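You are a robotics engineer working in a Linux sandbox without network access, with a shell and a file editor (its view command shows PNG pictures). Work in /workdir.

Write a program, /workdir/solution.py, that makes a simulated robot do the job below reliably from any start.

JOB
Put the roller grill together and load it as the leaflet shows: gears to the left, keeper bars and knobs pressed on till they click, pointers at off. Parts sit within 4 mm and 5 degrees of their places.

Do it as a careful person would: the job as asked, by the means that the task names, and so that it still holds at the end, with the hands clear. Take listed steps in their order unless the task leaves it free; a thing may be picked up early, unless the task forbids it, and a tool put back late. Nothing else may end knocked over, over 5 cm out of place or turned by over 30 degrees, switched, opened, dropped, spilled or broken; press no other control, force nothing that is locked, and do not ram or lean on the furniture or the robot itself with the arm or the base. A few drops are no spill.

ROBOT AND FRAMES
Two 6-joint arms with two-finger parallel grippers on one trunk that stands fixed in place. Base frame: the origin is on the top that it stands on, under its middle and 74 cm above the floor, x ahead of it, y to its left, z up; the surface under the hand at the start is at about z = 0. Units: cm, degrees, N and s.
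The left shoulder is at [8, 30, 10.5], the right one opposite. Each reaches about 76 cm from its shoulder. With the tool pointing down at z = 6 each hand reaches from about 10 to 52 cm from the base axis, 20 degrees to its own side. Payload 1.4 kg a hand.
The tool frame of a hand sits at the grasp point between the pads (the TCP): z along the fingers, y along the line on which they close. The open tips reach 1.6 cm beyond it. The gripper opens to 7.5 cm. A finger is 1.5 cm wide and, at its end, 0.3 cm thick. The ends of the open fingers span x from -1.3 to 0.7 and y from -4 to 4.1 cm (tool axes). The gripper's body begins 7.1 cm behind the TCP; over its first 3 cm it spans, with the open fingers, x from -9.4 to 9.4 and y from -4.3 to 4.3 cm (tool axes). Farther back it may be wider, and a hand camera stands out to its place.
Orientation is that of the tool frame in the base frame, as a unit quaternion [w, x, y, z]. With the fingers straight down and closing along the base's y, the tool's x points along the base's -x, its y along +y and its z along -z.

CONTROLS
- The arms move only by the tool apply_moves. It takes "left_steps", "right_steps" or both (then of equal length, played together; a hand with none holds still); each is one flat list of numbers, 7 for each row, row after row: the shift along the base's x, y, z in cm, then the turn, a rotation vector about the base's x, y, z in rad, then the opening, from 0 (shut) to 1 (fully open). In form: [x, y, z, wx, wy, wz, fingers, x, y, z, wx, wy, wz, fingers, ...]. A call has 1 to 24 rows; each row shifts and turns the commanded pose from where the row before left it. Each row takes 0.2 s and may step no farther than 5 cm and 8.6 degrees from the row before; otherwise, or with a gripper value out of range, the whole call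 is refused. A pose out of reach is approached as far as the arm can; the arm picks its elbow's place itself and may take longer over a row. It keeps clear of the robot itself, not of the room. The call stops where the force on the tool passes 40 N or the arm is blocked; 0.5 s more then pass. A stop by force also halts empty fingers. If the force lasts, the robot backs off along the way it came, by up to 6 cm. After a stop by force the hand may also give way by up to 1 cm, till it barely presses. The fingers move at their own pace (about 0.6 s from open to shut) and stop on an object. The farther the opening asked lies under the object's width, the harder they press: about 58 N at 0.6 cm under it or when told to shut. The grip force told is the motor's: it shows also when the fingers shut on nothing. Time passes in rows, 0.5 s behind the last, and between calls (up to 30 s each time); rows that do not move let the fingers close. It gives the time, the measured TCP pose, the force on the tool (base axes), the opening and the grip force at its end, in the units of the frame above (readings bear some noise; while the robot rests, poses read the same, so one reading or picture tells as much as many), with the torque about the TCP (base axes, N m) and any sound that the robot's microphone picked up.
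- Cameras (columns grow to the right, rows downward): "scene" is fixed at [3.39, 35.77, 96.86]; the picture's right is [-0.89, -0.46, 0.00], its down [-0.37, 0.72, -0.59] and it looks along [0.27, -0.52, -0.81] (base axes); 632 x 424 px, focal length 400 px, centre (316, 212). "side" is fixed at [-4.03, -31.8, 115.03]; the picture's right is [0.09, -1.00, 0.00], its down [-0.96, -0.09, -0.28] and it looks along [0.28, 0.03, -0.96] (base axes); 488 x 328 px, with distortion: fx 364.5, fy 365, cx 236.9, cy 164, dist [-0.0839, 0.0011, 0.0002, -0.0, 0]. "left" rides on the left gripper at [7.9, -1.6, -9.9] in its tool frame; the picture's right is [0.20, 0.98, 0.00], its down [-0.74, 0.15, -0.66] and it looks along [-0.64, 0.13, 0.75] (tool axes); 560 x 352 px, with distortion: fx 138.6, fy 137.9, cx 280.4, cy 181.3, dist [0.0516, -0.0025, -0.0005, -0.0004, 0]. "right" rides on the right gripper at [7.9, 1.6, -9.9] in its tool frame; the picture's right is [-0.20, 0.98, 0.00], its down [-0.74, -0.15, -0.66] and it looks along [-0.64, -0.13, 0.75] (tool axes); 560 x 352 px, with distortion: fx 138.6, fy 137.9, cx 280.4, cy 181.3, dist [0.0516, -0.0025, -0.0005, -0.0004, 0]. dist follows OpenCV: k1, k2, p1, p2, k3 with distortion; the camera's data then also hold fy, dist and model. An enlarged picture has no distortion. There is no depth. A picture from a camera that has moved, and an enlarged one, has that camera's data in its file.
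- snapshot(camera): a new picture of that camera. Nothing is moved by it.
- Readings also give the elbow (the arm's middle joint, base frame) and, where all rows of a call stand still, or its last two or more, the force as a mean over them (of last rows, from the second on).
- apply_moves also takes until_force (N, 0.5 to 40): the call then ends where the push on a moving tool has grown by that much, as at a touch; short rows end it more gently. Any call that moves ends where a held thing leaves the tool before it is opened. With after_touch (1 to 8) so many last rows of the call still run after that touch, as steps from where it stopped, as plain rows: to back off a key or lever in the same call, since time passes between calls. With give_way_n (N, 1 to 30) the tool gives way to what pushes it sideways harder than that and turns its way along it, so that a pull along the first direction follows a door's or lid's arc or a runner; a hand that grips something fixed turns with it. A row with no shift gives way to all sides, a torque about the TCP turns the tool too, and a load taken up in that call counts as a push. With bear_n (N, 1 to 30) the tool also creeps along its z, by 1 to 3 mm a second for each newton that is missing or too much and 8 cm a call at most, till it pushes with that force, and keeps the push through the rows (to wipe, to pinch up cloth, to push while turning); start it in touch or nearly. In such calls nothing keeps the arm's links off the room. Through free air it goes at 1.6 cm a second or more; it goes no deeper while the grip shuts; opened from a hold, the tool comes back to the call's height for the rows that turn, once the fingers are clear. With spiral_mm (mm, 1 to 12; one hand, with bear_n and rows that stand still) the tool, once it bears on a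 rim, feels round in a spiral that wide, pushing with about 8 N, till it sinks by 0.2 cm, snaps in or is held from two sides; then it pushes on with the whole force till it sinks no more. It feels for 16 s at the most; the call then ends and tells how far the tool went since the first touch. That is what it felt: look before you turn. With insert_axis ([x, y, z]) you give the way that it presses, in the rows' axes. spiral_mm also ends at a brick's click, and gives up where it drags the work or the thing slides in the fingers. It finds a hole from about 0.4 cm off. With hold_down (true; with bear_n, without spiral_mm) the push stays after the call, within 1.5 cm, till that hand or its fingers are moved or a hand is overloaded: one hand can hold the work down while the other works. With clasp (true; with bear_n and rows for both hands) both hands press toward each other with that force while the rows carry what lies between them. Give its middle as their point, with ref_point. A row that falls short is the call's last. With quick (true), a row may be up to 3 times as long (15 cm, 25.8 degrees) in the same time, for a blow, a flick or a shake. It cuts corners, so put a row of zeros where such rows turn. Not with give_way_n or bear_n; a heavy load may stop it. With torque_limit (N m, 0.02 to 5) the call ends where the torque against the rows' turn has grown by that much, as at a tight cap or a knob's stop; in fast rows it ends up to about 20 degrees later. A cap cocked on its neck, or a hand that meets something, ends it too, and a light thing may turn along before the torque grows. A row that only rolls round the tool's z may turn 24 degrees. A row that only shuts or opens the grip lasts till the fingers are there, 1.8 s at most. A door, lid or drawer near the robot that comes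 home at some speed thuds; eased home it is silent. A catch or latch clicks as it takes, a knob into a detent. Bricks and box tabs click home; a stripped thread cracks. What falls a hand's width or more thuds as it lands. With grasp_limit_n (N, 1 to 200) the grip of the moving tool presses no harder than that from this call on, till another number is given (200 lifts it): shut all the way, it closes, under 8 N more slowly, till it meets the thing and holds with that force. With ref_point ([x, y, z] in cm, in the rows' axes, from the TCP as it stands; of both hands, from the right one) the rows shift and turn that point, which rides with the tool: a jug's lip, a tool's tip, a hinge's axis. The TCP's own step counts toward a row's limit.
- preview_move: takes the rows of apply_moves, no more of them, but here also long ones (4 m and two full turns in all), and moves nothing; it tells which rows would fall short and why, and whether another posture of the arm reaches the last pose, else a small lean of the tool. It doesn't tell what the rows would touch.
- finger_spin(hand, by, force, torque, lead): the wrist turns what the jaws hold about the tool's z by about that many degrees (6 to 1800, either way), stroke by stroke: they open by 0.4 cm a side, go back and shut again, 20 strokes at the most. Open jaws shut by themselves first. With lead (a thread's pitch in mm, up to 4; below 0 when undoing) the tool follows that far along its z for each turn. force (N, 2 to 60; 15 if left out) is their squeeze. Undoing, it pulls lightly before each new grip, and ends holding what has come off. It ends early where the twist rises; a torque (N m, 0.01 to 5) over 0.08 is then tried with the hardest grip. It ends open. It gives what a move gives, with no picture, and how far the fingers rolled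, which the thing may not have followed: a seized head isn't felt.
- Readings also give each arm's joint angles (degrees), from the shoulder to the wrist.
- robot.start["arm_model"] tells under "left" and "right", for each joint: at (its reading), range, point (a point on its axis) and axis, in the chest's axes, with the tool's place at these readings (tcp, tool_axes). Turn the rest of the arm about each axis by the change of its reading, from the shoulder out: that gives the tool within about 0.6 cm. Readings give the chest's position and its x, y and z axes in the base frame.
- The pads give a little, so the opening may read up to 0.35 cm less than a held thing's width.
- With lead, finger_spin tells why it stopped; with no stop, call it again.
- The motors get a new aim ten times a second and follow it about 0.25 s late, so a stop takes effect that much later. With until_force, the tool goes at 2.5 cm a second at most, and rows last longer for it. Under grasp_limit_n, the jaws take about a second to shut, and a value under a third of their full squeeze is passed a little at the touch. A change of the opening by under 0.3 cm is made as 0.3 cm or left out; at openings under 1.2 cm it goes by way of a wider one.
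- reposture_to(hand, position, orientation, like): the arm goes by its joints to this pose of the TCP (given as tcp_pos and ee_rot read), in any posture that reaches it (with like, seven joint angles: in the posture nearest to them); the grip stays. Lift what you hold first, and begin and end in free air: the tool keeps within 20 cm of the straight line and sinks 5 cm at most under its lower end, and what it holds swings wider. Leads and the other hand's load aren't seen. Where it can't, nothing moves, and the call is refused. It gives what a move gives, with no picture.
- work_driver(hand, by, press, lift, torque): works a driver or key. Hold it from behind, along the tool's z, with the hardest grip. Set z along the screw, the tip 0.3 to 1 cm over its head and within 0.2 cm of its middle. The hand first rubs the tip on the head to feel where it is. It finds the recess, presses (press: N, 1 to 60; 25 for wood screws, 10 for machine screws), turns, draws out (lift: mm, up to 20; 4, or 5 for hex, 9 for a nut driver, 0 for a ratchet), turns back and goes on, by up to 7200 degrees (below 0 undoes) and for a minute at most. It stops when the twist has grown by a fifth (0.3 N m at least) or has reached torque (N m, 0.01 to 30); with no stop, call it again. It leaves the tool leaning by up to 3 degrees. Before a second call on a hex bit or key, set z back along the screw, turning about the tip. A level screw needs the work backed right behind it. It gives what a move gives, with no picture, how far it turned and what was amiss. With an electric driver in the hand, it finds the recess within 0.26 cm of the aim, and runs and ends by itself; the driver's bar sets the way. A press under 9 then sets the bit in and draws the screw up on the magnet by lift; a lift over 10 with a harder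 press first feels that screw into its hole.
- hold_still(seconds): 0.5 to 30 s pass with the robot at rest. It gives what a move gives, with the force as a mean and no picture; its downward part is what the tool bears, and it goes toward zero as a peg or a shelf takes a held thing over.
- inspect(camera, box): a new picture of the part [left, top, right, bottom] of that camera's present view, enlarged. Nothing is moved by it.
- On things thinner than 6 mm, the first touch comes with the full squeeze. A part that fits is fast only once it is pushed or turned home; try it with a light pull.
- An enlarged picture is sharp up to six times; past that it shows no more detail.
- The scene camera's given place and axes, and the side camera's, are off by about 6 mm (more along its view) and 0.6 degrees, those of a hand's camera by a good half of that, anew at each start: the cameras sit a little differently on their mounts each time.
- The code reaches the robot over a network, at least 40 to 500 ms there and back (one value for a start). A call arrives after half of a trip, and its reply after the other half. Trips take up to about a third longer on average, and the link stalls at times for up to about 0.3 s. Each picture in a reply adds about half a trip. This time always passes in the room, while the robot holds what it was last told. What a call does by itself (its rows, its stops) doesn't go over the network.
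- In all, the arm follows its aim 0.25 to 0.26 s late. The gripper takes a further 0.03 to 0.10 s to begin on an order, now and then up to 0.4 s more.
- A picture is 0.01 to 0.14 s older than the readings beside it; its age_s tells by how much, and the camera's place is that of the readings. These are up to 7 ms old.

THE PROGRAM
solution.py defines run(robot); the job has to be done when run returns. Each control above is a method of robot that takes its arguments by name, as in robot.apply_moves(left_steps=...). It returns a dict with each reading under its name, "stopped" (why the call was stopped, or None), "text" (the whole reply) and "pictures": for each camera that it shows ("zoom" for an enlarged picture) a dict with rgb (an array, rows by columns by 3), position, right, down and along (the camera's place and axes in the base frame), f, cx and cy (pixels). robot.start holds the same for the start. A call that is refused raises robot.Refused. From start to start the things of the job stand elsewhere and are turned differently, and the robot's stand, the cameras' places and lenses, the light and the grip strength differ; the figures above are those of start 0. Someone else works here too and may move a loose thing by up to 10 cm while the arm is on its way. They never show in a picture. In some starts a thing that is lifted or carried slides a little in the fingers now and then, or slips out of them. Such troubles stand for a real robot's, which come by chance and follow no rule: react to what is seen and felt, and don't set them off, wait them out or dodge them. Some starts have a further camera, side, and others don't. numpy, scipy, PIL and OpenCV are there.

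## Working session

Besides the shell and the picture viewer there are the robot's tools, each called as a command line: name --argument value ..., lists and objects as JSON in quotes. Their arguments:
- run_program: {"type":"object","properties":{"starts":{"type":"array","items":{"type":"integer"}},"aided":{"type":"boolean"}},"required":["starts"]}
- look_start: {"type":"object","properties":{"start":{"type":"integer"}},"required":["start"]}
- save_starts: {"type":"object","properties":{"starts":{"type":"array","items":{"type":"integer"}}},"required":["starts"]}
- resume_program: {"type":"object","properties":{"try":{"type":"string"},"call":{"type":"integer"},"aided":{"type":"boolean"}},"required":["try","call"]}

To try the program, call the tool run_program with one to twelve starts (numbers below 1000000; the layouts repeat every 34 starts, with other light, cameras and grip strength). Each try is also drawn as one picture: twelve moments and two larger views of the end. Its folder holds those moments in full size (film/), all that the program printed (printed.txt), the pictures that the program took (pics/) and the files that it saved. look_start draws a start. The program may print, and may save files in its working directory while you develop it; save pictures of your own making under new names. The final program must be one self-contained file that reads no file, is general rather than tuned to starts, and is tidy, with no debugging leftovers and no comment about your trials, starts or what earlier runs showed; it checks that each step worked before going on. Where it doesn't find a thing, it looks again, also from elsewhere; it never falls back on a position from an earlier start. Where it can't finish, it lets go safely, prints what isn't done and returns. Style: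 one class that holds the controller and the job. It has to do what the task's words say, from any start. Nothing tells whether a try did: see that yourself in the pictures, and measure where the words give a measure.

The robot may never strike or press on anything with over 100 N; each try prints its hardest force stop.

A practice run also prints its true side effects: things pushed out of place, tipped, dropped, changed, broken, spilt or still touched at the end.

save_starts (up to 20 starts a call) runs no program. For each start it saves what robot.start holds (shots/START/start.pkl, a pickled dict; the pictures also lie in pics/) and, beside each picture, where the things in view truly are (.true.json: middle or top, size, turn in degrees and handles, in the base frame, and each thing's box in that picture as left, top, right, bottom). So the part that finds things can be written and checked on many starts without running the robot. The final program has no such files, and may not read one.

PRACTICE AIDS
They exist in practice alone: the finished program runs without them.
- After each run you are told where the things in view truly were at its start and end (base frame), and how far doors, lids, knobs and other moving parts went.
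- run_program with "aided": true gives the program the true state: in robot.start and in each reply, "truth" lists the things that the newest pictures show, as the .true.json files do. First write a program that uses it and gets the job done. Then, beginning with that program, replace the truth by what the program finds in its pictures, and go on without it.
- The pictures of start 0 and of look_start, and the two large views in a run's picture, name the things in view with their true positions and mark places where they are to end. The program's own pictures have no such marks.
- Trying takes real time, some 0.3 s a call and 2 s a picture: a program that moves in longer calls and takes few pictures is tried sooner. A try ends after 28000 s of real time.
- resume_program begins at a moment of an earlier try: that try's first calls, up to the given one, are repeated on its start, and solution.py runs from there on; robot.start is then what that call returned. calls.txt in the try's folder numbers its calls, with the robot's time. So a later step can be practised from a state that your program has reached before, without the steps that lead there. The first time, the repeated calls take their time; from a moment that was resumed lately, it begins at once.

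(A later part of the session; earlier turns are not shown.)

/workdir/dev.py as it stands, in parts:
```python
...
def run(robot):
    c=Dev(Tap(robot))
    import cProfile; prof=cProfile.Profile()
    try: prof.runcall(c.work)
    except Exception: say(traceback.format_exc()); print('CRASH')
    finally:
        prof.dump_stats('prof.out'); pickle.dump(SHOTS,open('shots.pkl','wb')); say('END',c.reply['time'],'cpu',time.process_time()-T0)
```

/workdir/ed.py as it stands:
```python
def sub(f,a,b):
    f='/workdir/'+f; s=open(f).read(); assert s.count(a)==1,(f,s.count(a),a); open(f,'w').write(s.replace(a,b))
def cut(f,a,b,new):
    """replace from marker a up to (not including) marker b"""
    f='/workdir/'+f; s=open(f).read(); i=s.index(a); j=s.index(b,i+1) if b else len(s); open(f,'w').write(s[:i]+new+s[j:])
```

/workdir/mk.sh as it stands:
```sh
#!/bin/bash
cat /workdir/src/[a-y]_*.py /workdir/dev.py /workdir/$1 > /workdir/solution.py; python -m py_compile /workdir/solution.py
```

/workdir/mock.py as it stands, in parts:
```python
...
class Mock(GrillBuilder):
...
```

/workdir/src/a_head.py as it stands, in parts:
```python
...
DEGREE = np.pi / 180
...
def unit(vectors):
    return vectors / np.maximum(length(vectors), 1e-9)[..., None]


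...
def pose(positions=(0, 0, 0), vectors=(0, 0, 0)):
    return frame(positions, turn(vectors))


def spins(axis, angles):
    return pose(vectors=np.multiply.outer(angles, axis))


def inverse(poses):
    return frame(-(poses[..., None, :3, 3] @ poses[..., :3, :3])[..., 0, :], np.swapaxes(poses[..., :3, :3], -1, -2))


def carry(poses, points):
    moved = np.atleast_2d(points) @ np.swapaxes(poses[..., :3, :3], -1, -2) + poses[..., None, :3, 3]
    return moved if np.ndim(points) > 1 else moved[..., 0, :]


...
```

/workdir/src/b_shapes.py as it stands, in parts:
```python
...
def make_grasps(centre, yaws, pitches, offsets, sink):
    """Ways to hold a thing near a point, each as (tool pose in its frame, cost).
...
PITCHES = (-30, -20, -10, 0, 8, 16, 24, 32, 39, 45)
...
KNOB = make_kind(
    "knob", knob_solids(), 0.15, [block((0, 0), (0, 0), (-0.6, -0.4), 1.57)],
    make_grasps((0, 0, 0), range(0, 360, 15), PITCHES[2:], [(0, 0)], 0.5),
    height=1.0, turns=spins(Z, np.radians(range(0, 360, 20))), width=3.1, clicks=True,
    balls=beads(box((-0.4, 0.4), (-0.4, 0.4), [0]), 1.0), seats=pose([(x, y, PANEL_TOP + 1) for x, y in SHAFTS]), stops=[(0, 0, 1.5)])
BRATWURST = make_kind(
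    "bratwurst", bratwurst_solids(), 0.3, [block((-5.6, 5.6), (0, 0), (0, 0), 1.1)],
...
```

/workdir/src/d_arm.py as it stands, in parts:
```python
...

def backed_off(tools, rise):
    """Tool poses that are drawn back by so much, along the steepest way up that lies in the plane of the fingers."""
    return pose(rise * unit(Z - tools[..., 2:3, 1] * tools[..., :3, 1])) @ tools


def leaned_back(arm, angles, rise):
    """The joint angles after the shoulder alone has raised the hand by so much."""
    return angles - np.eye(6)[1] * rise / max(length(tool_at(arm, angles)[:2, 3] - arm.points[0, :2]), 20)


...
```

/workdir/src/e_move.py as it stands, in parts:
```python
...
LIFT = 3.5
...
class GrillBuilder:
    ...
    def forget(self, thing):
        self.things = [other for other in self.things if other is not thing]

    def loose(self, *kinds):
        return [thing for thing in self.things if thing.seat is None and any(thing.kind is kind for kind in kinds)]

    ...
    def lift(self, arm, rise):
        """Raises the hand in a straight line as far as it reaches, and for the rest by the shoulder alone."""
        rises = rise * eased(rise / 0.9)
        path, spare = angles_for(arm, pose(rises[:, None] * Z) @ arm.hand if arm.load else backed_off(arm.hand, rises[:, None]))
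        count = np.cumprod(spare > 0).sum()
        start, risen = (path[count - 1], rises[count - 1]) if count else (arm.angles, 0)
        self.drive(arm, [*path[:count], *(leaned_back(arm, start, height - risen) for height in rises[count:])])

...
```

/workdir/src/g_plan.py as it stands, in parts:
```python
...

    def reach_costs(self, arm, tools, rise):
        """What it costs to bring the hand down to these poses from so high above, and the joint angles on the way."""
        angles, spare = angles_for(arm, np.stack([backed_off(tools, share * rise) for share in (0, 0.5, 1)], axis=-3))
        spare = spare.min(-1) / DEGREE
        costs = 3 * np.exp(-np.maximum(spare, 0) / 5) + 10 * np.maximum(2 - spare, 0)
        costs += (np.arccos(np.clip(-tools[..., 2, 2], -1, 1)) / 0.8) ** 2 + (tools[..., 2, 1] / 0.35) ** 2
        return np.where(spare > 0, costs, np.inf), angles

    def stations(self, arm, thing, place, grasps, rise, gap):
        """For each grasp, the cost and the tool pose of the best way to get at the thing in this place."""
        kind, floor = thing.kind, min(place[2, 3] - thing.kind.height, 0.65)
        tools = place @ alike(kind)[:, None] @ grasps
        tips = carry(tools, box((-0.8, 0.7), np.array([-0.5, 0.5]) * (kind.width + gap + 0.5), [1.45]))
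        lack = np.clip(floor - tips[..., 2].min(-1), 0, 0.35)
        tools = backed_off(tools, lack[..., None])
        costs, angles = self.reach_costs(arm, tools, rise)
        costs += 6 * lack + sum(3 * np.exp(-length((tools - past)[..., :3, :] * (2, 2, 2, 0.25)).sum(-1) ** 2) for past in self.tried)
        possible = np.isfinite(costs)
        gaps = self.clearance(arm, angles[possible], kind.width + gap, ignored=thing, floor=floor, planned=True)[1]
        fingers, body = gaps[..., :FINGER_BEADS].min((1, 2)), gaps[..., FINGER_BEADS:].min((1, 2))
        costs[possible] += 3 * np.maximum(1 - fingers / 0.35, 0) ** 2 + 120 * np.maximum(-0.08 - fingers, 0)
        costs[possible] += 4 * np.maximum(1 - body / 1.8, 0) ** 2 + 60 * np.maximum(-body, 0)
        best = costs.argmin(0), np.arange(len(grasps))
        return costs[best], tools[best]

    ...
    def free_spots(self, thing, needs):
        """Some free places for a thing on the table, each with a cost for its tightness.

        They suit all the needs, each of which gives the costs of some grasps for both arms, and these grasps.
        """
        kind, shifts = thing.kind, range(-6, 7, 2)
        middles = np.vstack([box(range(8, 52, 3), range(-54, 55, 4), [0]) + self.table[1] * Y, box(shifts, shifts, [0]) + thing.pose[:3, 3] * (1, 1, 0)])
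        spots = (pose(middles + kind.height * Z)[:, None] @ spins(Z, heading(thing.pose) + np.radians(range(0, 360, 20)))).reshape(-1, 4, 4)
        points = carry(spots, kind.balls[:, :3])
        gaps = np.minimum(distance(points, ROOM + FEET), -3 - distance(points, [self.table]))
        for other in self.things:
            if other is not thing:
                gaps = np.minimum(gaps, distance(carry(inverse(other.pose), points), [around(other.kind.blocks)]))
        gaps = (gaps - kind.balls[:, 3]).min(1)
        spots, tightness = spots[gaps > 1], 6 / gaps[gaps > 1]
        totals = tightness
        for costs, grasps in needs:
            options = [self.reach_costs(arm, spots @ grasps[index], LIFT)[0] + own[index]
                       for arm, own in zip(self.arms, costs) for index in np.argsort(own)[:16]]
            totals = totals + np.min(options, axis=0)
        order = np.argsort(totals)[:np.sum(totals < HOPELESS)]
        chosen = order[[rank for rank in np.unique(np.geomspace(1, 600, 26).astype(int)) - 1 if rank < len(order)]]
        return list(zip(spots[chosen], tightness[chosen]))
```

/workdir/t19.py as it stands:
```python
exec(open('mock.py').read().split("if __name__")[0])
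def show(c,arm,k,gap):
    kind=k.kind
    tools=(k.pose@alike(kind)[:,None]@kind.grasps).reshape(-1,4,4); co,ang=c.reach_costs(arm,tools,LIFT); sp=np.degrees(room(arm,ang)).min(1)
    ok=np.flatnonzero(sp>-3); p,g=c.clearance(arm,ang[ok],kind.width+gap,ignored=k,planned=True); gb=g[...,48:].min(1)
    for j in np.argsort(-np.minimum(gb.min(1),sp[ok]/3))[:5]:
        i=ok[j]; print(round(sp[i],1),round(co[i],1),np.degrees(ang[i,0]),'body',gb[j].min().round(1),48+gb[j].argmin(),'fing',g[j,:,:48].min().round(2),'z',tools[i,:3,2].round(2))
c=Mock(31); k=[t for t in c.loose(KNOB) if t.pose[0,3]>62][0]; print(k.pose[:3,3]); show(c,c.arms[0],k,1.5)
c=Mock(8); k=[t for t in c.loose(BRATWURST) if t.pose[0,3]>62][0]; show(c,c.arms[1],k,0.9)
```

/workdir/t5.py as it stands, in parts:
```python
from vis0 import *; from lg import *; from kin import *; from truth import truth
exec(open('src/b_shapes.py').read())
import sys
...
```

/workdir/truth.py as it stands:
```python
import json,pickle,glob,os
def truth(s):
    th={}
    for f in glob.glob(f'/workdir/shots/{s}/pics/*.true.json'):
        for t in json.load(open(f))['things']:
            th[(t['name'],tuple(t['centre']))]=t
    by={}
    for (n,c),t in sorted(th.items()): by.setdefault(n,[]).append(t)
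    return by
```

```bash
cd /workdir && python t19.py | head -6; python - <<'E'
exec(open('/workdir/mock.py').read().split("if __name__")[0])
c=Mock(31); arm=c.arms[0]; k=[t for t in c.loose(KNOB) if t.pose[0,3]>62][0]
print(carry(inverse(c.things[-1].pose),k.pose[:3,3]))
for lim in (-62,-68):
  arm.limits[0,2]=lim*DEGREE
  for yaws,pit,rolls in ((range(0,360,15),PITCHES[2:],[0]),(range(0,360,5),(32,39,45,49),[0]),(range(0,360,15),PITCHES[2:],[-12,12]),(range(0,360,15),PITCHES[2:],[-20,20])):
    g=np.array([t@spins(X,np.radians(r)) for t,_ in make_grasps((0,0,0),yaws,pit,[(0,0)],0.5) for r in rolls])
    co,tools=c.stations(arm,k,k.pose,g,LIFT,1.5); print(lim,rolls,len(g),np.sort(co)[:3])
E
```

```text
[62.6 55.3  1. ]
-0.8 inf [ 30.   62.9 -50.2  41.5 -29.4  34.3] body -0.8 48 fing 0.24 z [ 0.7 -0.2 -0.7]
20.9 1.0 [ 28.   55.3 -34.5  27.5 -18.7  19.8] body -1.0 60 fing -0.13 z [ 0.7  0.  -0.7]
7.8 1.4 [ 23.2  59.2 -44.4  36.5   4.9  -6.1] body -1.4 76 fing 0.54 z [ 0.5  0.3 -0.8]
21.8 1.0 [ 20.4  54.9 -33.7  26.8  17.8 -18.7] body -1.5 76 fing 0.53 z [ 0.5  0.5 -0.7]
28.2 1.0 [ 22.9  52.2 -28.1  21.2   5.7  -5.7] body -1.6 72 fing 0.54 z [ 0.6  0.4 -0.7]
[-25.6   6.8   5.1]
-62 [0] 192 [ 85.5 100.4 107.2]
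-62 [0] 288 [41. 46. 50.]
-62 [-12, 12] 384 [ 64.   88.  110.4]
-62 [-20, 20] 384 [ 9.4 56.9 79.2]
-68 [0] 192 [ 56.3  85.4 100. ]
-68 [0] 288 [40.2 45.9 50. ]
-68 [-12, 12] 384 [ 63.9  87.8 110.4]
-68 [-20, 20] 384 [ 8.8 56.5 79.2]
```

```bash
cd /workdir && python - <<'E'
from ed import *
B='src/b_shapes.py'
sub(B,"""    make_grasps((0, 0, 0), range(0, 360, 15), PITCHES[2:], [(0, 0)], 0.5),
""","""    make_grasps((0, 0, 0), range(0, 360, 15), PITCHES[2:], [(0, 0)], 0.5),
    [(tool @ spins(X, roll * DEGREE), cost) for roll in (-23, -16, 16, 23)
     for tool, cost in make_grasps((0, 0, 0), range(0, 360, 15), PITCHES[-3:], [(0, 4)], 0.3)],
""")
E
python mock.py 31; ./mk.sh x0.py
```

```text
31 dr: L6>L1 | ro: L0 L1 L1 L1 L1 | ke: R4>L0 R1 | kn: L9>L0 L44>L0 | br: L3 R4 R3 R10 21s
```

```bash
cd /workdir && python - <<'E'
exec(open('/workdir/mock.py').read().split("if __name__")[0])
c=Mock(31); arm=c.arms[0]; k=[t for t in c.loose(KNOB) if t.pose[0,3]>62][0]
for t in c.loose(KNOB):
    if t is not k: c.forget(t)
k.pose=pose(k.pose[:3,3])
P=list(itertools.product(range(130,230,5),(24,32,39,45,50),range(-32,33,4)))
for sink in (0.3,0.6):
  g=np.array([make_grasps((0,0,0),[y+180],[p],[(0,0)],sink)[0][0]@spins(X,np.radians(r)) for y,p,r in P])
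  co,tools=c.stations(arm,k,k.pose,g,LIFT,1.5); print([(P[i],round(float(co[i]))) for i in np.argsort(co)[:14]])
E
```

```text
[((195, 45, 20), 7), ((200, 45, 24), 7), ((205, 45, 28), 8), ((180, 50, 8), 9), ((175, 50, 8), 9), ((210, 45, 32), 9), ((205, 45, 32), 9), ((185, 50, 12), 9), ((180, 50, 12), 10), ((215, 39, 32), 11), ((190, 50, 16), 12), ((185, 50, 16), 13), ((220, 39, 32), 14), ((170, 50, 4), 16)]
[((180, 45, 8), 9), ((200, 45, 24), 10), ((195, 45, 20), 10), ((205, 45, 28), 10), ((210, 45, 32), 11), ((205, 45, 32), 12), ((215, 45, 32), 14), ((190, 45, 16), 16), ((215, 39, 28), 16), ((210, 45, 28), 18), ((175, 45, 4), 19), ((215, 39, 32), 20), ((220, 39, 32), 21), ((205, 45, 24), 22)]
```

```bash
cd /workdir && python - <<'E'
from ed import *
B,A,P,J='src/b_shapes.py','src/d_arm.py','src/g_plan.py','src/h_job.py'
cut(A,"def backed_off(","def leaned_back(",'''def backed_off(tools, rise, upright=False):
    """Tool poses that are raised by so much: upright, or else drawn up and a little back in the plane of the fingers."""
    return pose(rise * (Z if upright else unit(Z - tools[..., 2:3, 1] * tools[..., :3, 1] - 0.6 * tools[..., :3, 2]))) @ tools


''')
sub('src/e_move.py',"pose(rises[:, None] * Z) @ arm.hand if arm.load else backed_off(arm.hand, rises[:, None]))","backed_off(arm.hand, rises[:, None], bool(arm.load)))")
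sub(P,"def reach_costs(self, arm, tools, rise):","def reach_costs(self, arm, tools, rise, upright):")
sub(P,"backed_off(tools, share * rise) for","backed_off(tools, share * rise, upright) for")
sub(P,"        costs, angles = self.reach_costs(arm, tools, rise)","        costs, angles = self.reach_costs(arm, tools, rise, place is not thing.pose)")
sub(P,"spots @ grasps[index], LIFT)[0]","spots @ grasps[index], LIFT, True)[0]")
sub(B,"for roll in (-23, -16, 16, 23)\n     for tool, cost in make_grasps((0, 0, 0), range(0, 360, 15), PITCHES[-3:], [(0, 4)], 0.3)],","for roll in (-20, -10, 10, 20)\n     for tool, cost in make_grasps((0, 0, 0), range(0, 360, 15), PITCHES[-2:], [(0, 4)], 0.4)],")
E
python mock.py 31 8 30 26 32; ./mk.sh x0.py
```

```text
31 dr: L6>L1 | ro: L0 L1 L1 L1 L1 | ke: R4>L0 R1 | kn: L7>L0 L16>L0 | br: L3 R4 R3 R10 21s
8 dr: R6 | ro: L1 L1 L1 L1 L1 | ke: R1 R0 | kn: L6>L2 L3 | br: R2 R2 R3 R13 15s
30 dr: R1 | ro: R1 R1 R1 R1 L1 | ke: R0 R0 | kn: L5>R0 L7>R0 | br: R2 R2 R3 R10 17s
26 dr: R1 | ro: R2 R2 L2 L1 L1 | ke: R1 R0 | kn: L1 L2 | br: R2 R2 R2 R11 9s
32 dr: R1 | ro: R0 R1 R1 R2 R2 | ke: R0 R0 | kn: L2 L6>R0 | br: R2 R2 R4 R9 14s
```

run_program --starts '[170,171,172,173,174,175,176,177,178,179,180,181]'

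```text
start 170: the program ran to its end; ended at 1821 s after 766 calls; force stops 0; side effects: none; picture: runs/028_start170/film.png
truly, at the start (base frame, cm): roller grill middle [33.8, -18.8, 5.6], turned -89.0 degrees; drip pan middle [32.6, -47.3, 1.2], turned -86.0 degrees; steel roller middle [14.6, 8.5, 2.7], turned -78.0 degrees; steel roller middle [19.3, 9.5, 2.7], turned -78.0 degrees; steel roller middle [23.9, 10.6, 2.7], turned -78.0 degrees; steel roller middle [28.6, 11.6, 2.7], turned -78.0 degrees; steel roller middle [33.3, 12.6, 2.7], turned -78.0 degrees; bratwurst middle [57.6, -45.5, 2.1], turned 13.0 degrees; bratwurst middle [61.0, -57.0, 1.7], turned 120.0 degrees; bratwurst middle [33.0, -74.8, 1.1], turned -20.0 degrees; bratwurst middle [54.2, -69.1, 1.1], turned 164.0 degrees; keeper bar middle [32.7, -60.9, 0.7], turned -88.0 degrees; dial knob middle [47.7, 14.5, 1.0], turned -149.0 degrees; keeper bar middle [31.1, -66.6, 0.7], turned -91.0 degrees; dial knob middle [55.9, 18.4, 1.0], turned -140.0 degrees; roller rest middle [23.9, 10.6, 1.4], turned -78.0 degrees
truly, at the end (base frame, cm): roller grill middle [33.8, -18.8, 5.6], turned -89.0 degrees; drip pan middle [33.2, -22.5, 2.4], turned -89.0 degrees; steel roller middle [26.6, -22.7, 7.8], turned -89.0 degrees; steel roller middle [41.1, -22.4, 7.8], turned -89.0 degrees; steel roller middle [37.4, -22.4, 7.8], turned -89.0 degrees; steel roller middle [33.8, -22.5, 7.8], turned -89.0 degrees; steel roller middle [30.2, -22.6, 7.8], turned -89.0 degrees; bratwurst middle [35.6, -22.7, 9.3], turned 91.0 degrees; bratwurst middle [32.0, -22.7, 9.4], turned -89.0 degrees; bratwurst middle [39.2, -22.7, 9.3], turned 91.0 degrees; bratwurst middle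 [28.4, -22.5, 9.3], turned -89.0 degrees; keeper bar middle [33.6, -12.3, 10.7], turned -89.0 degrees; dial knob middle [39.0, -7.7, 11.0], turned -89.0 degrees; keeper bar middle [34.0, -32.9, 10.7], turned -89.0 degrees; dial knob middle [29.4, -7.9, 11.0], turned -89.0 degrees; sausage board middle [59.0, -52.0, 1.1], turned 13.0 degrees

start 171: the program ran to its end; ended at 1674 s after 805 calls; force stops 0; side effects: none; picture: runs/028_start171/film.png
truly, at the start (base frame, cm): roller grill middle [34.4, 1.0, 5.6], turned -96.0 degrees; drip pan middle [33.0, -26.1, 1.2], turned -87.0 degrees; steel roller middle [22.0, 38.0, 1.4], turned 76.0 degrees; steel roller middle [31.1, 32.4, 2.7], turned -88.0 degrees; steel roller middle [35.9, 32.6, 2.7], turned -88.0 degrees; steel roller middle [40.7, 32.8, 2.7], turned -88.0 degrees; steel roller middle [45.5, 33.0, 2.7], turned -88.0 degrees; bratwurst middle [53.9, -22.4, 2.1], turned -5.0 degrees; bratwurst middle [53.5, -26.8, 2.1], turned -5.0 degrees; bratwurst middle [54.3, -46.6, 1.1], turned 179.0 degrees; bratwurst middle [27.0, -51.9, 1.1], turned -22.0 degrees; keeper bar middle [33.6, -39.9, 0.7], turned -93.0 degrees; dial knob middle [55.8, 35.0, 1.0], turned -147.0 degrees; keeper bar middle [32.5, -44.4, 0.7], turned -90.0 degrees; dial knob middle [63.5, 35.8, 1.0], turned 92.0 degrees; roller rest middle [35.9, 32.6, 1.4], turned -88.0 degrees
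truly, at the end (base frame, cm): roller grill middle [34.4, 1.0, 5.6], turned -96.0 degrees; drip pan middle [33.2, -2.6, 2.4], turned -97.0 degrees; steel roller middle [41.2, -3.7, 7.8], turned -96.0 degrees; steel roller middle [37.5, -3.3, 7.8], turned -96.0 degrees; steel roller middle [34.0, -2.8, 7.8], turned -96.0 degrees; steel roller middle [30.4, -2.4, 7.8], turned -96.0 degrees; steel roller middle [26.8, -2.0, 7.8], turned -96.0 degrees; bratwurst middle [28.6, -2.2, 9.3], turned 84.0 degrees; bratwurst middle [32.2, -2.8, 9.3], turned 84.0 degrees; bratwurst middle [35.7, -3.2, 9.4], turned -96.0 degrees; bratwurst middle [39.3, -3.6, 9.3], turned 84.0 degrees; keeper bar middle [32.8, -13.0, 10.7], turned -96.0 degrees; dial knob middle [41.0, 11.4, 11.0], turned -96.0 degrees; keeper bar middle [35.1, 7.5, 10.7], turned 84.0 degrees; dial knob middle [31.5, 12.4, 11.0], turned -96.0 degrees; roller rest middle [35.9, 32.6, 1.4], turned -88.0 degrees

start 172: the program ran to its end; ended at 3699 s after 1094 calls; force stops 0; side effects: none; picture: runs/028_start172/film.png
truly, at the start (base frame, cm): roller grill middle [37.1, 0.0, 5.6], turned -95.0 degrees; drip pan middle [27.0, -28.1, 1.2], turned -90.0 degrees; steel roller middle [25.5, 33.8, 2.7], turned -89.0 degrees; steel roller middle [30.3, 33.8, 2.7], turned -89.0 degrees; steel roller middle [35.1, 33.9, 2.7], turned -89.0 degrees; steel roller middle [39.9, 33.9, 2.7], turned -89.0 degrees; steel roller middle [44.7, 34.0, 2.7], turned -89.0 degrees; bratwurst middle [52.4, -25.1, 2.1], turned -4.0 degrees; bratwurst middle [65.0, -28.0, 1.1], turned -77.0 degrees; bratwurst middle [52.1, -47.8, 1.1], turned -142.0 degrees; bratwurst middle [51.4, -38.2, 2.1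], turned -4.0 degrees; keeper bar middle [32.5, -39.8, 0.7], turned -90.0 degrees; dial knob middle [54.4, 42.0, 1.0], turned -93.0 degrees; keeper bar middle [33.1, -51.1, 0.7], turned -58.0 degrees; dial knob middle [62.8, 39.5, 1.0], turned -157.0 degrees; roller rest middle [35.1, 33.9, 1.4], turned -89.0 degrees
truly, at the end (base frame, cm): roller grill middle [37.1, 0.0, 5.6], turned -95.0 degrees; drip pan middle [35.9, -3.7, 2.4], turned -95.0 degrees; steel roller middle [33.3, -3.5, 7.8], turned -95.0 degrees; steel roller middle [36.8, -3.7, 7.8], turned -95.0 degrees; steel roller middle [44.0, -4.4, 7.8], turned -95.0 degrees; steel roller middle [40.4, -4.1, 7.8], turned -95.0 degrees; steel roller middle [29.6, -3.3, 7.8], turned -95.0 degrees; bratwurst middle [52.4, -25.1, 2.1], turned -4.0 degrees; bratwurst middle [65.0, -28.0, 1.1], turned -77.0 degrees; bratwurst middle [52.1, -47.8, 1.1], turned -142.0 degrees; bratwurst middle [51.4, -38.2, 2.1], turned -4.0 degrees; keeper bar middle [37.6, 6.5, 10.7], turned -95.0 degrees; dial knob middle [54.4, 42.0, 1.0], turned -93.0 degrees; keeper bar middle [33.1, -51.1, 0.7], turned -58.0 degrees; dial knob middle [62.8, 39.5, 1.0], turned -157.0 degrees; roller rest middle [35.1, 33.9, 1.4], turned -89.0 degrees
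Stopped: it can't be found. Not in place: 1 x keeper bar, 2 x knob, 4 x bratwurst.

start 173: the program ran to its end; ended at 1423 s after 750 calls; force stops 0; side effects: none; picture: runs/028_start173/film.png
truly, at the start (base frame, cm): roller grill middle [35.7, -18.5, 5.6], turned -91.0 degrees; drip pan middle [18.7, -46.8, 1.2], turned -90.0 degrees; steel roller middle [17.0, 5.0, 1.4], turned 100.0 degrees; steel roller middle [31.2, 13.4, 2.7], turned -81.0 degrees; steel roller middle [36.0, 14.2, 2.7], turned -81.0 degrees; steel roller middle [40.7, 14.9, 2.7], turned -81.0 degrees; steel roller middle [45.5, 15.7, 2.7], turned -81.0 degrees; bratwurst middle [61.9, -42.3, 1.6], turned -179.0 degrees; bratwurst middle [55.0, -67.4, 1.1], turned -41.0 degrees; bratwurst middle [51.5, -51.0, 2.1], turned -3.0 degrees; bratwurst middle [51.3, -55.4, 2.1], turned -3.0 degrees; keeper bar middle [32.3, -62.8, 0.7], turned -92.0 degrees; dial knob middle [55.4, 10.3, 1.0], turned -98.0 degrees; keeper bar middle [29.8, -71.9, 0.7], turned -119.0 degrees; dial knob middle [64.7, 13.9, 1.0], turned -76.0 degrees; roller rest middle [36.0, 14.2, 1.4], turned -81.0 degrees
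truly, at the end (base frame, cm): roller grill middle [35.7, -18.5, 5.6], turned -91.0 degrees; drip pan middle [34.9, -22.0, 2.4], turned -91.0 degrees; steel roller middle [42.9, -22.5, 7.8], turned -91.0 degrees; steel roller middle [39.3, -22.3, 7.8], turned -91.0 degrees; steel roller middle [35.6, -22.3, 7.8], turned -91.0 degrees; steel roller middle [32.0, -22.0, 7.8], turned -91.0 degrees; steel roller middle [28.5, -22.1, 7.8], turned -91.0 degrees; bratwurst middle [33.8, -22.4, 9.4], turned -91.0 degrees; bratwurst middle [30.2, -22.5, 9.4], turned 89.0 degrees; bratwurst middle [41.1, -22.5, 9.3], turned 89.0 degrees; bratwurst middle [37.4, -22.4, 9.3], turned 89.0 degrees; keeper bar middle [35.8, -12.0, 10.7], turned -91.0 degrees; dial knob middle [41.3, -7.6, 11.0], turned -91.0 degrees; keeper bar middle [35.5, -32.6, 10.7], turned -91.0 degrees; dial knob middle [31.7, -7.4, 11.0], turned -92.0 degrees; sausage board middle [51.6, -48.8, 1.1], turned -3.0 degrees

start 174: the program ran to its end; ended at 1302 s after 746 calls; force stops 0; side effects: none; picture: runs/028_start174/film.png
truly, at the start (base frame, cm): roller grill middle [37.2, -4.1, 5.6], turned -98.0 degrees; drip pan middle [25.2, -32.5, 1.2], turned -94.0 degrees; steel roller middle [26.2, 25.5, 2.7], turned -74.0 degrees; steel roller middle [30.9, 26.8, 2.7], turned -74.0 degrees; steel roller middle [35.5, 28.0, 2.7], turned -74.0 degrees; steel roller middle [40.1, 29.3, 2.7], turned -74.0 degrees; steel roller middle [44.7, 30.6, 2.7], turned -74.0 degrees; bratwurst middle [53.7, -30.5, 2.1], turned -3.0 degrees; bratwurst middle [60.2, -52.0, 1.1], turned 47.0 degrees; bratwurst middle [53.2, -39.3, 2.1], turned -3.0 degrees; bratwurst middle [48.3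, -48.1, 1.5], turned 113.0 degrees; keeper bar middle [28.2, -45.7, 0.7], turned -88.0 degrees; dial knob middle [53.8, 32.8, 1.0], turned -141.0 degrees; keeper bar middle [32.1, -52.7, 0.7], turned -90.0 degrees; dial knob middle [55.6, 43.7, 1.0], turned 45.0 degrees; roller rest middle [35.5, 28.0, 1.4], turned -74.0 degrees
truly, at the end (base frame, cm): roller grill middle [37.2, -4.1, 5.6], turned -98.0 degrees; drip pan middle [35.8, -7.7, 2.4], turned -98.0 degrees; steel roller middle [36.6, -8.0, 7.8], turned -98.0 degrees; steel roller middle [40.2, -8.4, 7.8], turned -98.0 degrees; steel roller middle [43.8, -8.9, 7.8], turned -98.0 degrees; steel roller middle [33.0, -7.5, 7.8], turned -98.0 degrees; steel roller middle [29.5, -6.9, 7.8], turned -98.0 degrees; bratwurst middle [42.0, -8.8, 9.4], turned 82.0 degrees; bratwurst middle [31.3, -7.1, 9.4], turned 82.0 degrees; bratwurst middle [38.4, -8.1, 9.3], turned 82.0 degrees; bratwurst middle [34.8, -7.7, 9.4], turned -98.0 degrees; keeper bar middle [35.2, -18.0, 10.7], turned -98.0 degrees; dial knob middle [44.1, 6.1, 11.0], turned -98.0 degrees; keeper bar middle [38.1, 2.4, 10.7], turned -98.0 degrees; dial knob middle [34.6, 7.4, 11.0], turned -101.0 degrees; roller rest middle [35.5, 28.0, 1.4], turned -74.0 degrees

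start 175: the program ran to its end; ended at 1492 s after 813 calls; force stops 0; side effects: none; picture: runs/028_start175/film.png
truly, at the start (base frame, cm): roller grill middle [39.2, -9.4, 5.6], turned -92.0 degrees; drip pan middle [29.0, -37.4, 1.2], turned -97.0 degrees; steel roller middle [13.3, 15.1, 1.4], turned 101.0 degrees; steel roller middle [29.2, 20.3, 2.7], turned -73.0 degrees; steel roller middle [33.8, 21.6, 2.7], turned -73.0 degrees; steel roller middle [38.4, 23.0, 2.7], turned -73.0 degrees; steel roller middle [43.0, 24.4, 2.7], turned -73.0 degrees; bratwurst middle [51.9, -32.1, 2.1], turned 1.0 degrees; bratwurst middle [52.0, -36.5, 2.1], turned 1.0 degrees; bratwurst middle [52.1, -40.9, 2.1], turned 1.0 degrees; bratwurst middle [65.5, -48.1, 1.1], turned -56.0 degrees; keeper bar middle [32.3, -51.5, 0.7], turned -91.0 degrees; dial knob middle [56.3, 20.0, 1.0], turned -71.0 degrees; keeper bar middle [21.3, -59.4, 0.7], turned 66.0 degrees; dial knob middle [62.3, 29.8, 1.0], turned 73.0 degrees; roller rest middle [33.8, 21.6, 1.4], turned -73.0 degrees
truly, at the end (base frame, cm): roller grill middle [39.2, -9.4, 5.6], turned -92.0 degrees; drip pan middle [38.4, -13.1, 2.4], turned -92.0 degrees; steel roller middle [31.8, -12.9, 7.8], turned -92.0 degrees; steel roller middle [46.3, -13.4, 7.8], turned -92.0 degrees; steel roller middle [42.7, -13.3, 7.8], turned -92.0 degrees; steel roller middle [39.0, -13.1, 7.8], turned -92.0 degrees; steel roller middle [35.5, -13.0, 7.8], turned -92.0 degrees; bratwurst middle [40.9, -13.6, 9.3], turned 88.0 degrees; bratwurst middle [44.5, -13.5, 9.4], turned 88.0 degrees; bratwurst middle [37.3, -13.0, 9.4], turned 88.0 degrees; bratwurst middle [33.7, -13.1, 9.3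], turned 88.0 degrees; keeper bar middle [39.3, -2.9, 10.7], turned -92.0 degrees; dial knob middle [44.9, 1.5, 11.0], turned -94.0 degrees; keeper bar middle [38.8, -23.5, 10.7], turned 88.0 degrees; dial knob middle [35.3, 1.7, 11.0], turned -98.0 degrees; sausage board middle [52.0, -38.9, 1.1], turned 1.0 degrees

start 176: the program ran to its end; ended at 1481 s after 778 calls; force stops 0; side effects: none; picture: runs/028_start176/film.png
truly, at the start (base frame, cm): roller grill middle [39.6, -10.5, 5.6], turned -89.0 degrees; drip pan middle [31.6, -36.8, 1.2], turned -90.0 degrees; steel roller middle [8.0, 11.9, 1.4], turned 171.0 degrees; steel roller middle [23.1, 19.1, 2.7], turned -93.0 degrees; steel roller middle [27.9, 18.9, 2.7], turned -93.0 degrees; steel roller middle [32.7, 18.7, 2.7], turned -93.0 degrees; steel roller middle [37.5, 18.4, 2.7], turned -93.0 degrees; bratwurst middle [50.9, -33.2, 2.1], turned 10.0 degrees; bratwurst middle [51.7, -37.5, 2.1], turned 10.0 degrees; bratwurst middle [65.9, -46.8, 1.1], turned -60.0 degrees; bratwurst middle [45.0, -59.4, 1.1], turned 121.0 degrees; keeper bar middle [32.5, -49.8, 0.7], turned -90.0 degrees; dial knob middle [51.1, 18.4, 1.0], turned -73.0 degrees; keeper bar middle [26.9, -57.6, 0.7], turned -85.0 degrees; dial knob middle [56.6, 24.6, 1.0], turned -56.0 degrees; roller rest middle [27.9, 18.9, 1.4], turned -93.0 degrees
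truly, at the end (base frame, cm): roller grill middle [39.6, -10.5, 5.6], turned -89.0 degrees; drip pan middle [39.0, -14.3, 2.4], turned -89.0 degrees; steel roller middle [46.9, -14.2, 7.8], turned -89.0 degrees; steel roller middle [43.3, -14.3, 7.8], turned -89.0 degrees; steel roller middle [39.6, -14.3, 7.8], turned -89.0 degrees; steel roller middle [36.0, -14.4, 7.8], turned -89.0 degrees; steel roller middle [32.4, -14.5, 7.8], turned -89.0 degrees; bratwurst middle [37.8, -14.3, 9.4], turned 91.0 degrees; bratwurst middle [41.5, -14.2, 9.3], turned 91.0 degrees; bratwurst middle [34.2, -14.4, 9.3], turned 91.0 degrees; bratwurst middle [45.1, -14.3, 9.4], turned -89.0 degrees; keeper bar middle [39.5, -4.0, 10.7], turned -89.0 degrees; dial knob middle [44.8, 0.6, 11.0], turned -88.0 degrees; keeper bar middle [39.8, -24.6, 10.7], turned -89.0 degrees; dial knob middle [35.2, 0.4, 11.0], turned -89.0 degrees; sausage board middle [52.1, -39.5, 1.1], turned 10.0 degrees

start 177: the program ran to its end; ended at 2146 s after 1187 calls; force stops 0; side effects: none; picture: runs/028_start177/film.png
truly, at the start (base frame, cm): roller grill middle [35.2, 2.3, 5.6], turned -91.0 degrees; drip pan middle [25.2, -26.8, 1.2], turned -90.0 degrees; steel roller middle [19.0, 37.1, 2.7], turned -114.0 degrees; steel roller middle [23.4, 35.2, 2.7], turned -114.0 degrees; steel roller middle [27.8, 33.3, 2.7], turned -114.0 degrees; steel roller middle [32.2, 31.3, 2.7], turned -114.0 degrees; steel roller middle [36.6, 29.4, 2.7], turned -114.0 degrees; bratwurst middle [46.6, -25.3, 2.1], turned -3.0 degrees; bratwurst middle [51.1, -43.5, 1.4], turned -31.0 degrees; bratwurst middle [46.1, -34.1, 2.1], turned -3.0 degrees; bratwurst middle [59.7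, -28.6, 1.1], turned -93.0 degrees; keeper bar middle [27.5, -39.8, 0.7], turned -90.0 degrees; dial knob middle [54.5, 31.4, 1.0], turned -99.0 degrees; keeper bar middle [28.7, -51.1, 0.7], turned 142.0 degrees; dial knob middle [60.4, 39.9, 1.0], turned 69.0 degrees; sausage board middle [46.2, -31.9, 1.1], turned -3.0 degrees
truly, at the end (base frame, cm): roller grill middle [35.2, 2.3, 5.6], turned -91.0 degrees; drip pan middle [34.3, -1.6, 2.4], turned -91.0 degrees; steel roller middle [27.9, -1.3, 7.8], turned -91.0 degrees; steel roller middle [31.5, -1.2, 7.8], turned -91.0 degrees; steel roller middle [42.3, -1.5, 7.8], turned -91.0 degrees; steel roller middle [35.1, -1.6, 7.8], turned -91.0 degrees; steel roller middle [38.7, -1.6, 7.8], turned -91.0 degrees; bratwurst middle [33.3, -1.5, 9.3], turned 89.0 degrees; bratwurst middle [40.5, -1.8, 9.4], turned 89.0 degrees; bratwurst middle [36.9, -1.6, 9.4], turned 89.0 degrees; bratwurst middle [29.7, -1.4, 9.4], turned -91.0 degrees; keeper bar middle [34.9, -11.8, 10.7], turned -91.0 degrees; dial knob middle [40.8, 13.2, 11.0], turned -90.0 degrees; keeper bar middle [35.3, 8.8, 10.7], turned -91.0 degrees; dial knob middle [31.2, 13.4, 11.0], turned -91.0 degrees; roller rest middle [27.7, 33.3, 1.4], turned -114.0 degrees

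start 178: the program ran to its end; ended at 2176 s after 1037 calls; force stops 0; side effects: none; picture: runs/028_start178/film.png
truly, at the start (base frame, cm): roller grill middle [29.4, -5.8, 5.6], turned 172.0 degrees; drip pan middle [21.9, -33.1, 1.2], turned -178.0 degrees; steel roller middle [19.5, 21.2, 2.7], turned -94.0 degrees; steel roller middle [24.3, 20.8, 2.7], turned -94.0 degrees; steel roller middle [29.1, 20.5, 2.7], turned -94.0 degrees; steel roller middle [33.9, 20.2, 2.7], turned -94.0 degrees; steel roller middle [38.6, 19.8, 2.7], turned -94.0 degrees; bratwurst middle [64.4, -27.5, 1.1], turned -8.0 degrees; bratwurst middle [53.7, -39.5, 2.1], turned -2.0 degrees; bratwurst middle [58.6, -59.0, 1.1], turned -175.0 degrees; bratwurst middle [53.4, -48.3, 2.1], turned -2.0 degrees; keeper bar middle [17.3, -47.2, 0.7], turned 90.0 degrees; dial knob middle [52.1, 29.4, 1.0], turned 39.0 degrees; keeper bar middle [30.3, -58.5, 0.7], turned -114.0 degrees; dial knob middle [59.7, 25.4, 1.0], turned 81.0 degrees; roller rest middle [29.1, 20.5, 1.4], turned -94.0 degrees
truly, at the end (base frame, cm): roller grill middle [29.4, -5.8, 5.6], turned 172.0 degrees; drip pan middle [25.6, -4.3, 2.4], turned 172.0 degrees; steel roller middle [26.5, 1.9, 7.8], turned 172.0 degrees; steel roller middle [26.4, -1.6, 7.8], turned 172.0 degrees; steel roller middle [25.9, -5.2, 7.8], turned 172.0 degrees; steel roller middle [25.3, -8.8, 7.8], turned 172.0 degrees; steel roller middle [24.8, -12.4, 7.8], turned 172.0 degrees; bratwurst middle [26.7, 0.1, 9.4], turned -8.0 degrees; bratwurst middle [24.7, -10.6, 9.4], turned -8.0 degrees; bratwurst middle [25.7, -3.4, 9.3], turned 172.0 degrees; bratwurst middle [25.3, -7.0, 9.3],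 turned -8.0 degrees; keeper bar middle [15.5, -3.7, 10.7], turned 171.0 degrees; dial knob middle [39.5, -12.7, 11.0], turned 173.0 degrees; keeper bar middle [35.8, -6.7, 10.7], turned -8.0 degrees; dial knob middle [40.9, -3.2, 11.0], turned 176.0 degrees; roller rest middle [29.8, 19.2, 1.4], turned -90.0 degrees

start 179: the program ran to its end; ended at 2354 s after 720 calls; force stops 0; side effects: none; picture: runs/028_start179/film.png
truly, at the start (base frame, cm): roller grill middle [34.6, -3.8, 5.6], turned -98.0 degrees; drip pan middle [29.7, -32.3, 1.2], turned -89.0 degrees; steel roller middle [15.0, 29.6, 1.4], turned -98.0 degrees; steel roller middle [28.2, 25.9, 2.7], turned -94.0 degrees; steel roller middle [33.0, 25.5, 2.7], turned -94.0 degrees; steel roller middle [37.8, 25.2, 2.7], turned -94.0 degrees; steel roller middle [42.5, 24.8, 2.7], turned -94.0 degrees; bratwurst middle [49.4, -28.7, 2.1], turned 9.0 degrees; bratwurst middle [50.6, -55.3, 1.1], turned 165.0 degrees; bratwurst middle [50.7, -37.4, 2.1], turned 9.0 degrees; bratwurst middle [54.9, -48.4, 1.1], turned -153.0 degrees; keeper bar middle [29.5, -46.2, 0.7], turned -84.0 degrees; dial knob middle [54.1, 31.8, 1.0], turned -117.0 degrees; keeper bar middle [8.5, -52.6, 0.7], turned 54.0 degrees; dial knob middle [60.7, 38.3, 1.0], turned -22.0 degrees; roller rest middle [33.0, 25.5, 1.4], turned -94.0 degrees
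truly, at the end (base frame, cm): roller grill middle [34.6, -3.8, 5.6], turned -98.0 degrees; drip pan middle [33.3, -7.5, 2.4], turned -98.0 degrees; steel roller middle [15.0, 29.6, 1.4], turned -98.0 degrees; steel roller middle [30.4, -7.2, 7.8], turned -98.0 degrees; steel roller middle [37.6, -7.9, 7.8], turned -98.0 degrees; steel roller middle [34.1, -7.5, 7.8], turned -98.0 degrees; steel roller middle [41.2, -8.4, 7.8], turned -98.0 degrees; bratwurst middle [49.4, -28.7, 2.1], turned 9.0 degrees; bratwurst middle [50.6, -55.3, 1.1], turned 165.0 degrees; bratwurst middle [50.7, -37.4, 2.1], turned 9.0 degrees; bratwurst middle [54.9, -48.4, 1.1], turned -153.0 degrees; keeper bar middle [29.5, -46.2, 0.7], turned -84.0 degrees; dial knob middle [54.1, 31.8, 1.0], turned -117.0 degrees; keeper bar middle [8.5, -52.6, 0.7], turned 54.0 degrees; dial knob middle [60.7, 38.3, 1.0], turned -22.0 degrees; roller rest middle [32.9, 25.5, 1.4], turned -94.0 degrees
Stopped: there is no free way for the right arm. Not in place: 1 x roller, 2 x keeper bar, 2 x knob, 4 x bratwurst.

start 180: the program ran to its end; ended at 1990 s after 947 calls; force stops 0; side effects: none; picture: runs/028_start180/film.png
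truly, at the start (base frame, cm): roller grill middle [35.5, 1.4, 5.6], turned -98.0 degrees; drip pan middle [29.0, -25.8, 1.2], turned -90.0 degrees; steel roller middle [19.5, 20.2, 1.4], turned 88.0 degrees; steel roller middle [32.3, 32.3, 2.7], turned -94.0 degrees; steel roller middle [37.1, 32.0, 2.7], turned -94.0 degrees; steel roller middle [41.9, 31.6, 2.7], turned -94.0 degrees; steel roller middle [46.6, 31.2, 2.7], turned -94.0 degrees; bratwurst middle [55.3, -21.6, 2.1], turned -5.0 degrees; bratwurst middle [38.6, -47.8, 1.1], turned -91.0 degrees; bratwurst middle [54.4, -30.4, 2.1], turned -5.0 degrees; bratwurst middle [55.8, -47.1, 1.1], turned -160.0 degrees; keeper bar middle [32.4, -38.4, 0.7], turned -91.0 degrees; dial knob middle [56.7, 29.0, 1.0], turned 92.0 degrees; keeper bar middle [22.8, -45.9, 0.7], turned 82.0 degrees; dial knob middle [60.4, 36.0, 1.0], turned -179.0 degrees; roller rest middle [37.1, 32.0, 1.4], turned -94.0 degrees
truly, at the end (base frame, cm): roller grill middle [35.5, 1.4, 5.6], turned -98.0 degrees; drip pan middle [34.2, -2.3, 2.4], turned -97.0 degrees; steel roller middle [35.0, -2.4, 7.8], turned -98.0 degrees; steel roller middle [38.6, -2.7, 7.8], turned -98.0 degrees; steel roller middle [42.2, -3.4, 7.8], turned -98.0 degrees; steel roller middle [31.4, -2.0, 7.8], turned -98.0 degrees; steel roller middle [27.9, -1.6, 7.8], turned -98.0 degrees; bratwurst middle [33.2, -2.4, 9.3], turned 82.0 degrees; bratwurst middle [40.3, -3.5, 9.3], turned 82.0 degrees; bratwurst middle [36.8, -2.8, 9.4], turned 82.0 degrees; bratwurst middle [29.7, -1.6, 9.4], turned -98.0 degrees; keeper bar middle [33.7, -12.6, 10.7], turned -98.0 degrees; dial knob middle [32.8, 12.9, 11.0], turned -97.0 degrees; keeper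 bar middle [36.4, 7.8, 10.7], turned -98.0 degrees; dial knob middle [42.3, 11.6, 11.0], turned -97.0 degrees; roller rest middle [36.8, 31.9, 1.4], turned -94.0 degrees

start 181: the simulator could not run this start; take another
```

```bash
cd /workdir; ls runs/028_start172
for s in 170 171 173 174 175 176 177 178 180; do echo "== $s $(tail -1 runs/028_start$s/log.txt)"; grep -h "SETBACK\|STOP\|SETTLE\|Error\|pop" runs/028_start$s/log.txt | cut -c1-125; done
```

```text
calls.txt
film
film.png
log.txt
pics
printed.txt
prof.out
shots.pkl
solution.py
== 170 [766] END 1820.40 cpu 594.96
[361] SETBACK in bring : it can't be found @ approach plan plan
[497] TEXT heard: pop
== 171 [805] END 1674.20 cpu 381.22
[704] SETBACK in mount : the grill isn't where it was seen @ mount sight_seat sight_seat sight_grill
[716] SETBACK in mount : the grill isn't where it was seen @ mount sight_seat sight_seat sight_grill
[730] SETBACK in mount : the grill isn't where it was seen @ mount sight_seat sight_seat sight_grill
[736] SETBACK in bring : the grill isn't where it was seen @ mount mount sight_seat sight_seat sight_grill
[774] SETBACK in mount : the grill isn't where it was seen @ mount sight_seat sight_seat sight_grill
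== 173 [750] END 1422.50 cpu 319.72
[263] SETBACK in mount : the roller doesn't lie in the fingers as it should @ mount sight_seat sight_seat sight_load
== 174 [746] END 1301.70 cpu 327.79
[79] SETBACK in look_from_above : there is no free way for the right arm @ travel
[477] TEXT heard: pop
[519] SETBACK in mount : the knob didn't click @ mount press
== 175 [813] END 1492.10 cpu 456.15
[76] SETBACK in look_from_above : there is no free way for the right arm @ travel
[219] SETBACK in mount : the roller doesn't lie in the fingers as it should @ mount sight_seat sight_seat sight_load
[491] TEXT heard: pop
[620] SETBACK in mount : the knob didn't click @ mount press
[636] SETBACK in mount : the knob doesn't lie in the fingers as it should @ mount sight_seat sight_seat sight_load
== 176 [778] END 1480.80 cpu 435.01
[580] SETBACK in mount : the knob didn't click @ mount press
== 177 [1187] END 2146.20 cpu 538.66
[255] SETBACK in mount : the roller doesn't lie in the fingers as it should @ mount sight_seat sight_seat sight_load
[288] SETBACK in mount : the roller doesn't lie in the fingers as it should @ mount sight_seat sight_seat sight_load
[329] SETBACK in mount : the roller doesn't lie in the fingers as it should @ mount sight_seat sight_seat sight_load
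[337] SETBACK in bring : the roller doesn't lie in the fingers as it should @ mount mount sight_seat sight_seat sight_load
[352] SETTLE [0.4 -0.1 0 0.1 -0.6 0] time: 850.3|left_tcp_pos: [27.79, 45.76, 23.68]|left_ee_rot: [0.265, -0.268, 0.9
[352] SETBACK in look_from_above : the right arm met something @ park travel drive
[500] SETBACK in mount : the roller doesn't go into its place @ mount
[557] SETBACK in bring : the roller isn't where it was seen @ pick sight_loose sight_loose
[674] SETBACK in mount : the roller doesn't lie in the fingers as it should @ mount sight_seat sight_seat sight_load
[891] SETBACK in mount : the knob didn't click @ mount press
[902] SETBACK in mount : the left arm is at the end of its reach @ mount guide steer steer slide
[908] SETBACK in mount : the hand can't get the knob to its place @ mount
[913] SETBACK in bring : the hand can't get the knob to its place @ mount mount
[970] SETBACK in mount : the knob didn't click @ mount press
[1005] SETBACK in mount : the knob didn't click @ mount press
== 178 [1037] END 2175.40 cpu 483.79
[445] TEXT heard: pop
[544] SETBACK in mount : the grill isn't where it was seen @ mount sight_seat sight_seat sight_grill
[555] SETBACK in mount : the grill isn't where it was seen @ mount sight_seat sight_seat sight_grill
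[582] SETBACK in check_seat : the grill isn't where it was seen @ check_seat sight_grill
[585] SETBACK in check_seat : the grill isn't where it was seen @ check_seat sight_grill
[588] SETBACK in check_seat : the knob doesn't sit in its place @ check_seat
[592] SETBACK in check_seat : the knob doesn't sit in its place @ check_seat
[592] SETBACK in bring : the knob doesn't sit in its place @ confirm check_seat check_seat
[613] TEXT heard: pop
[614] SETBACK in mount : the grill isn't where it was seen @ mount sight_seat sight_seat sight_grill
[631] SETBACK in mount : the grill isn't where it was seen @ mount sight_seat sight_seat sight_grill
[641] SETBACK in mount : the grill isn't where it was seen @ mount sight_seat sight_seat sight_grill
[646] SETBACK in bring : the grill isn't where it was seen @ mount mount sight_seat sight_seat sight_grill
[725] SETBACK in mount : the grill isn't where it was seen @ mount sight_seat sight_seat sight_grill
[763] SETBACK in check_seat : the grill isn't where it was seen @ check_seat sight_grill
[767] SETBACK in check_seat : the knob doesn't sit in its place @ check_seat
[771] SETBACK in check_seat : the grill isn't where it was seen @ check_seat sight_grill
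[892] SETBACK in mount : the bratwurst doesn't lie in the fingers as it should @ mount line_up sight_seat sight_seat sight_lo
[912] SETBACK in mount : the bratwurst doesn't lie in the fingers as it should @ mount line_up sight_seat sight_seat sight_lo
[929] SETBACK in mount : the bratwurst doesn't lie in the fingers as it should @ mount sight_seat sight_seat sight_load
[936] SETBACK in bring : the bratwurst doesn't lie in the fingers as it should @ mount mount sight_seat sight_seat sight_load
== 180 [947] END 1989.50 cpu 600.69
[118] SETBACK in look_from_above : there is no free way for the right arm @ travel
[137] SETBACK in look_from_above : there is no free way for the left arm @ travel
[330] SETBACK in mount : the roller doesn't go into its place @ mount
[380] SETBACK in mount : the roller doesn't go into its place @ mount
[421] SETBACK in mount : the roller doesn't go into its place @ mount
[428] SETBACK in bring : the roller doesn't go into its place @ mount mount
[519] SETBACK in bring : the roller isn't where it was seen @ approach sight_loose sight_loose
[531] SETBACK in bring : the roller isn't where it was seen @ approach sight_loose sight_loose
[687] TEXT heard: pop
```

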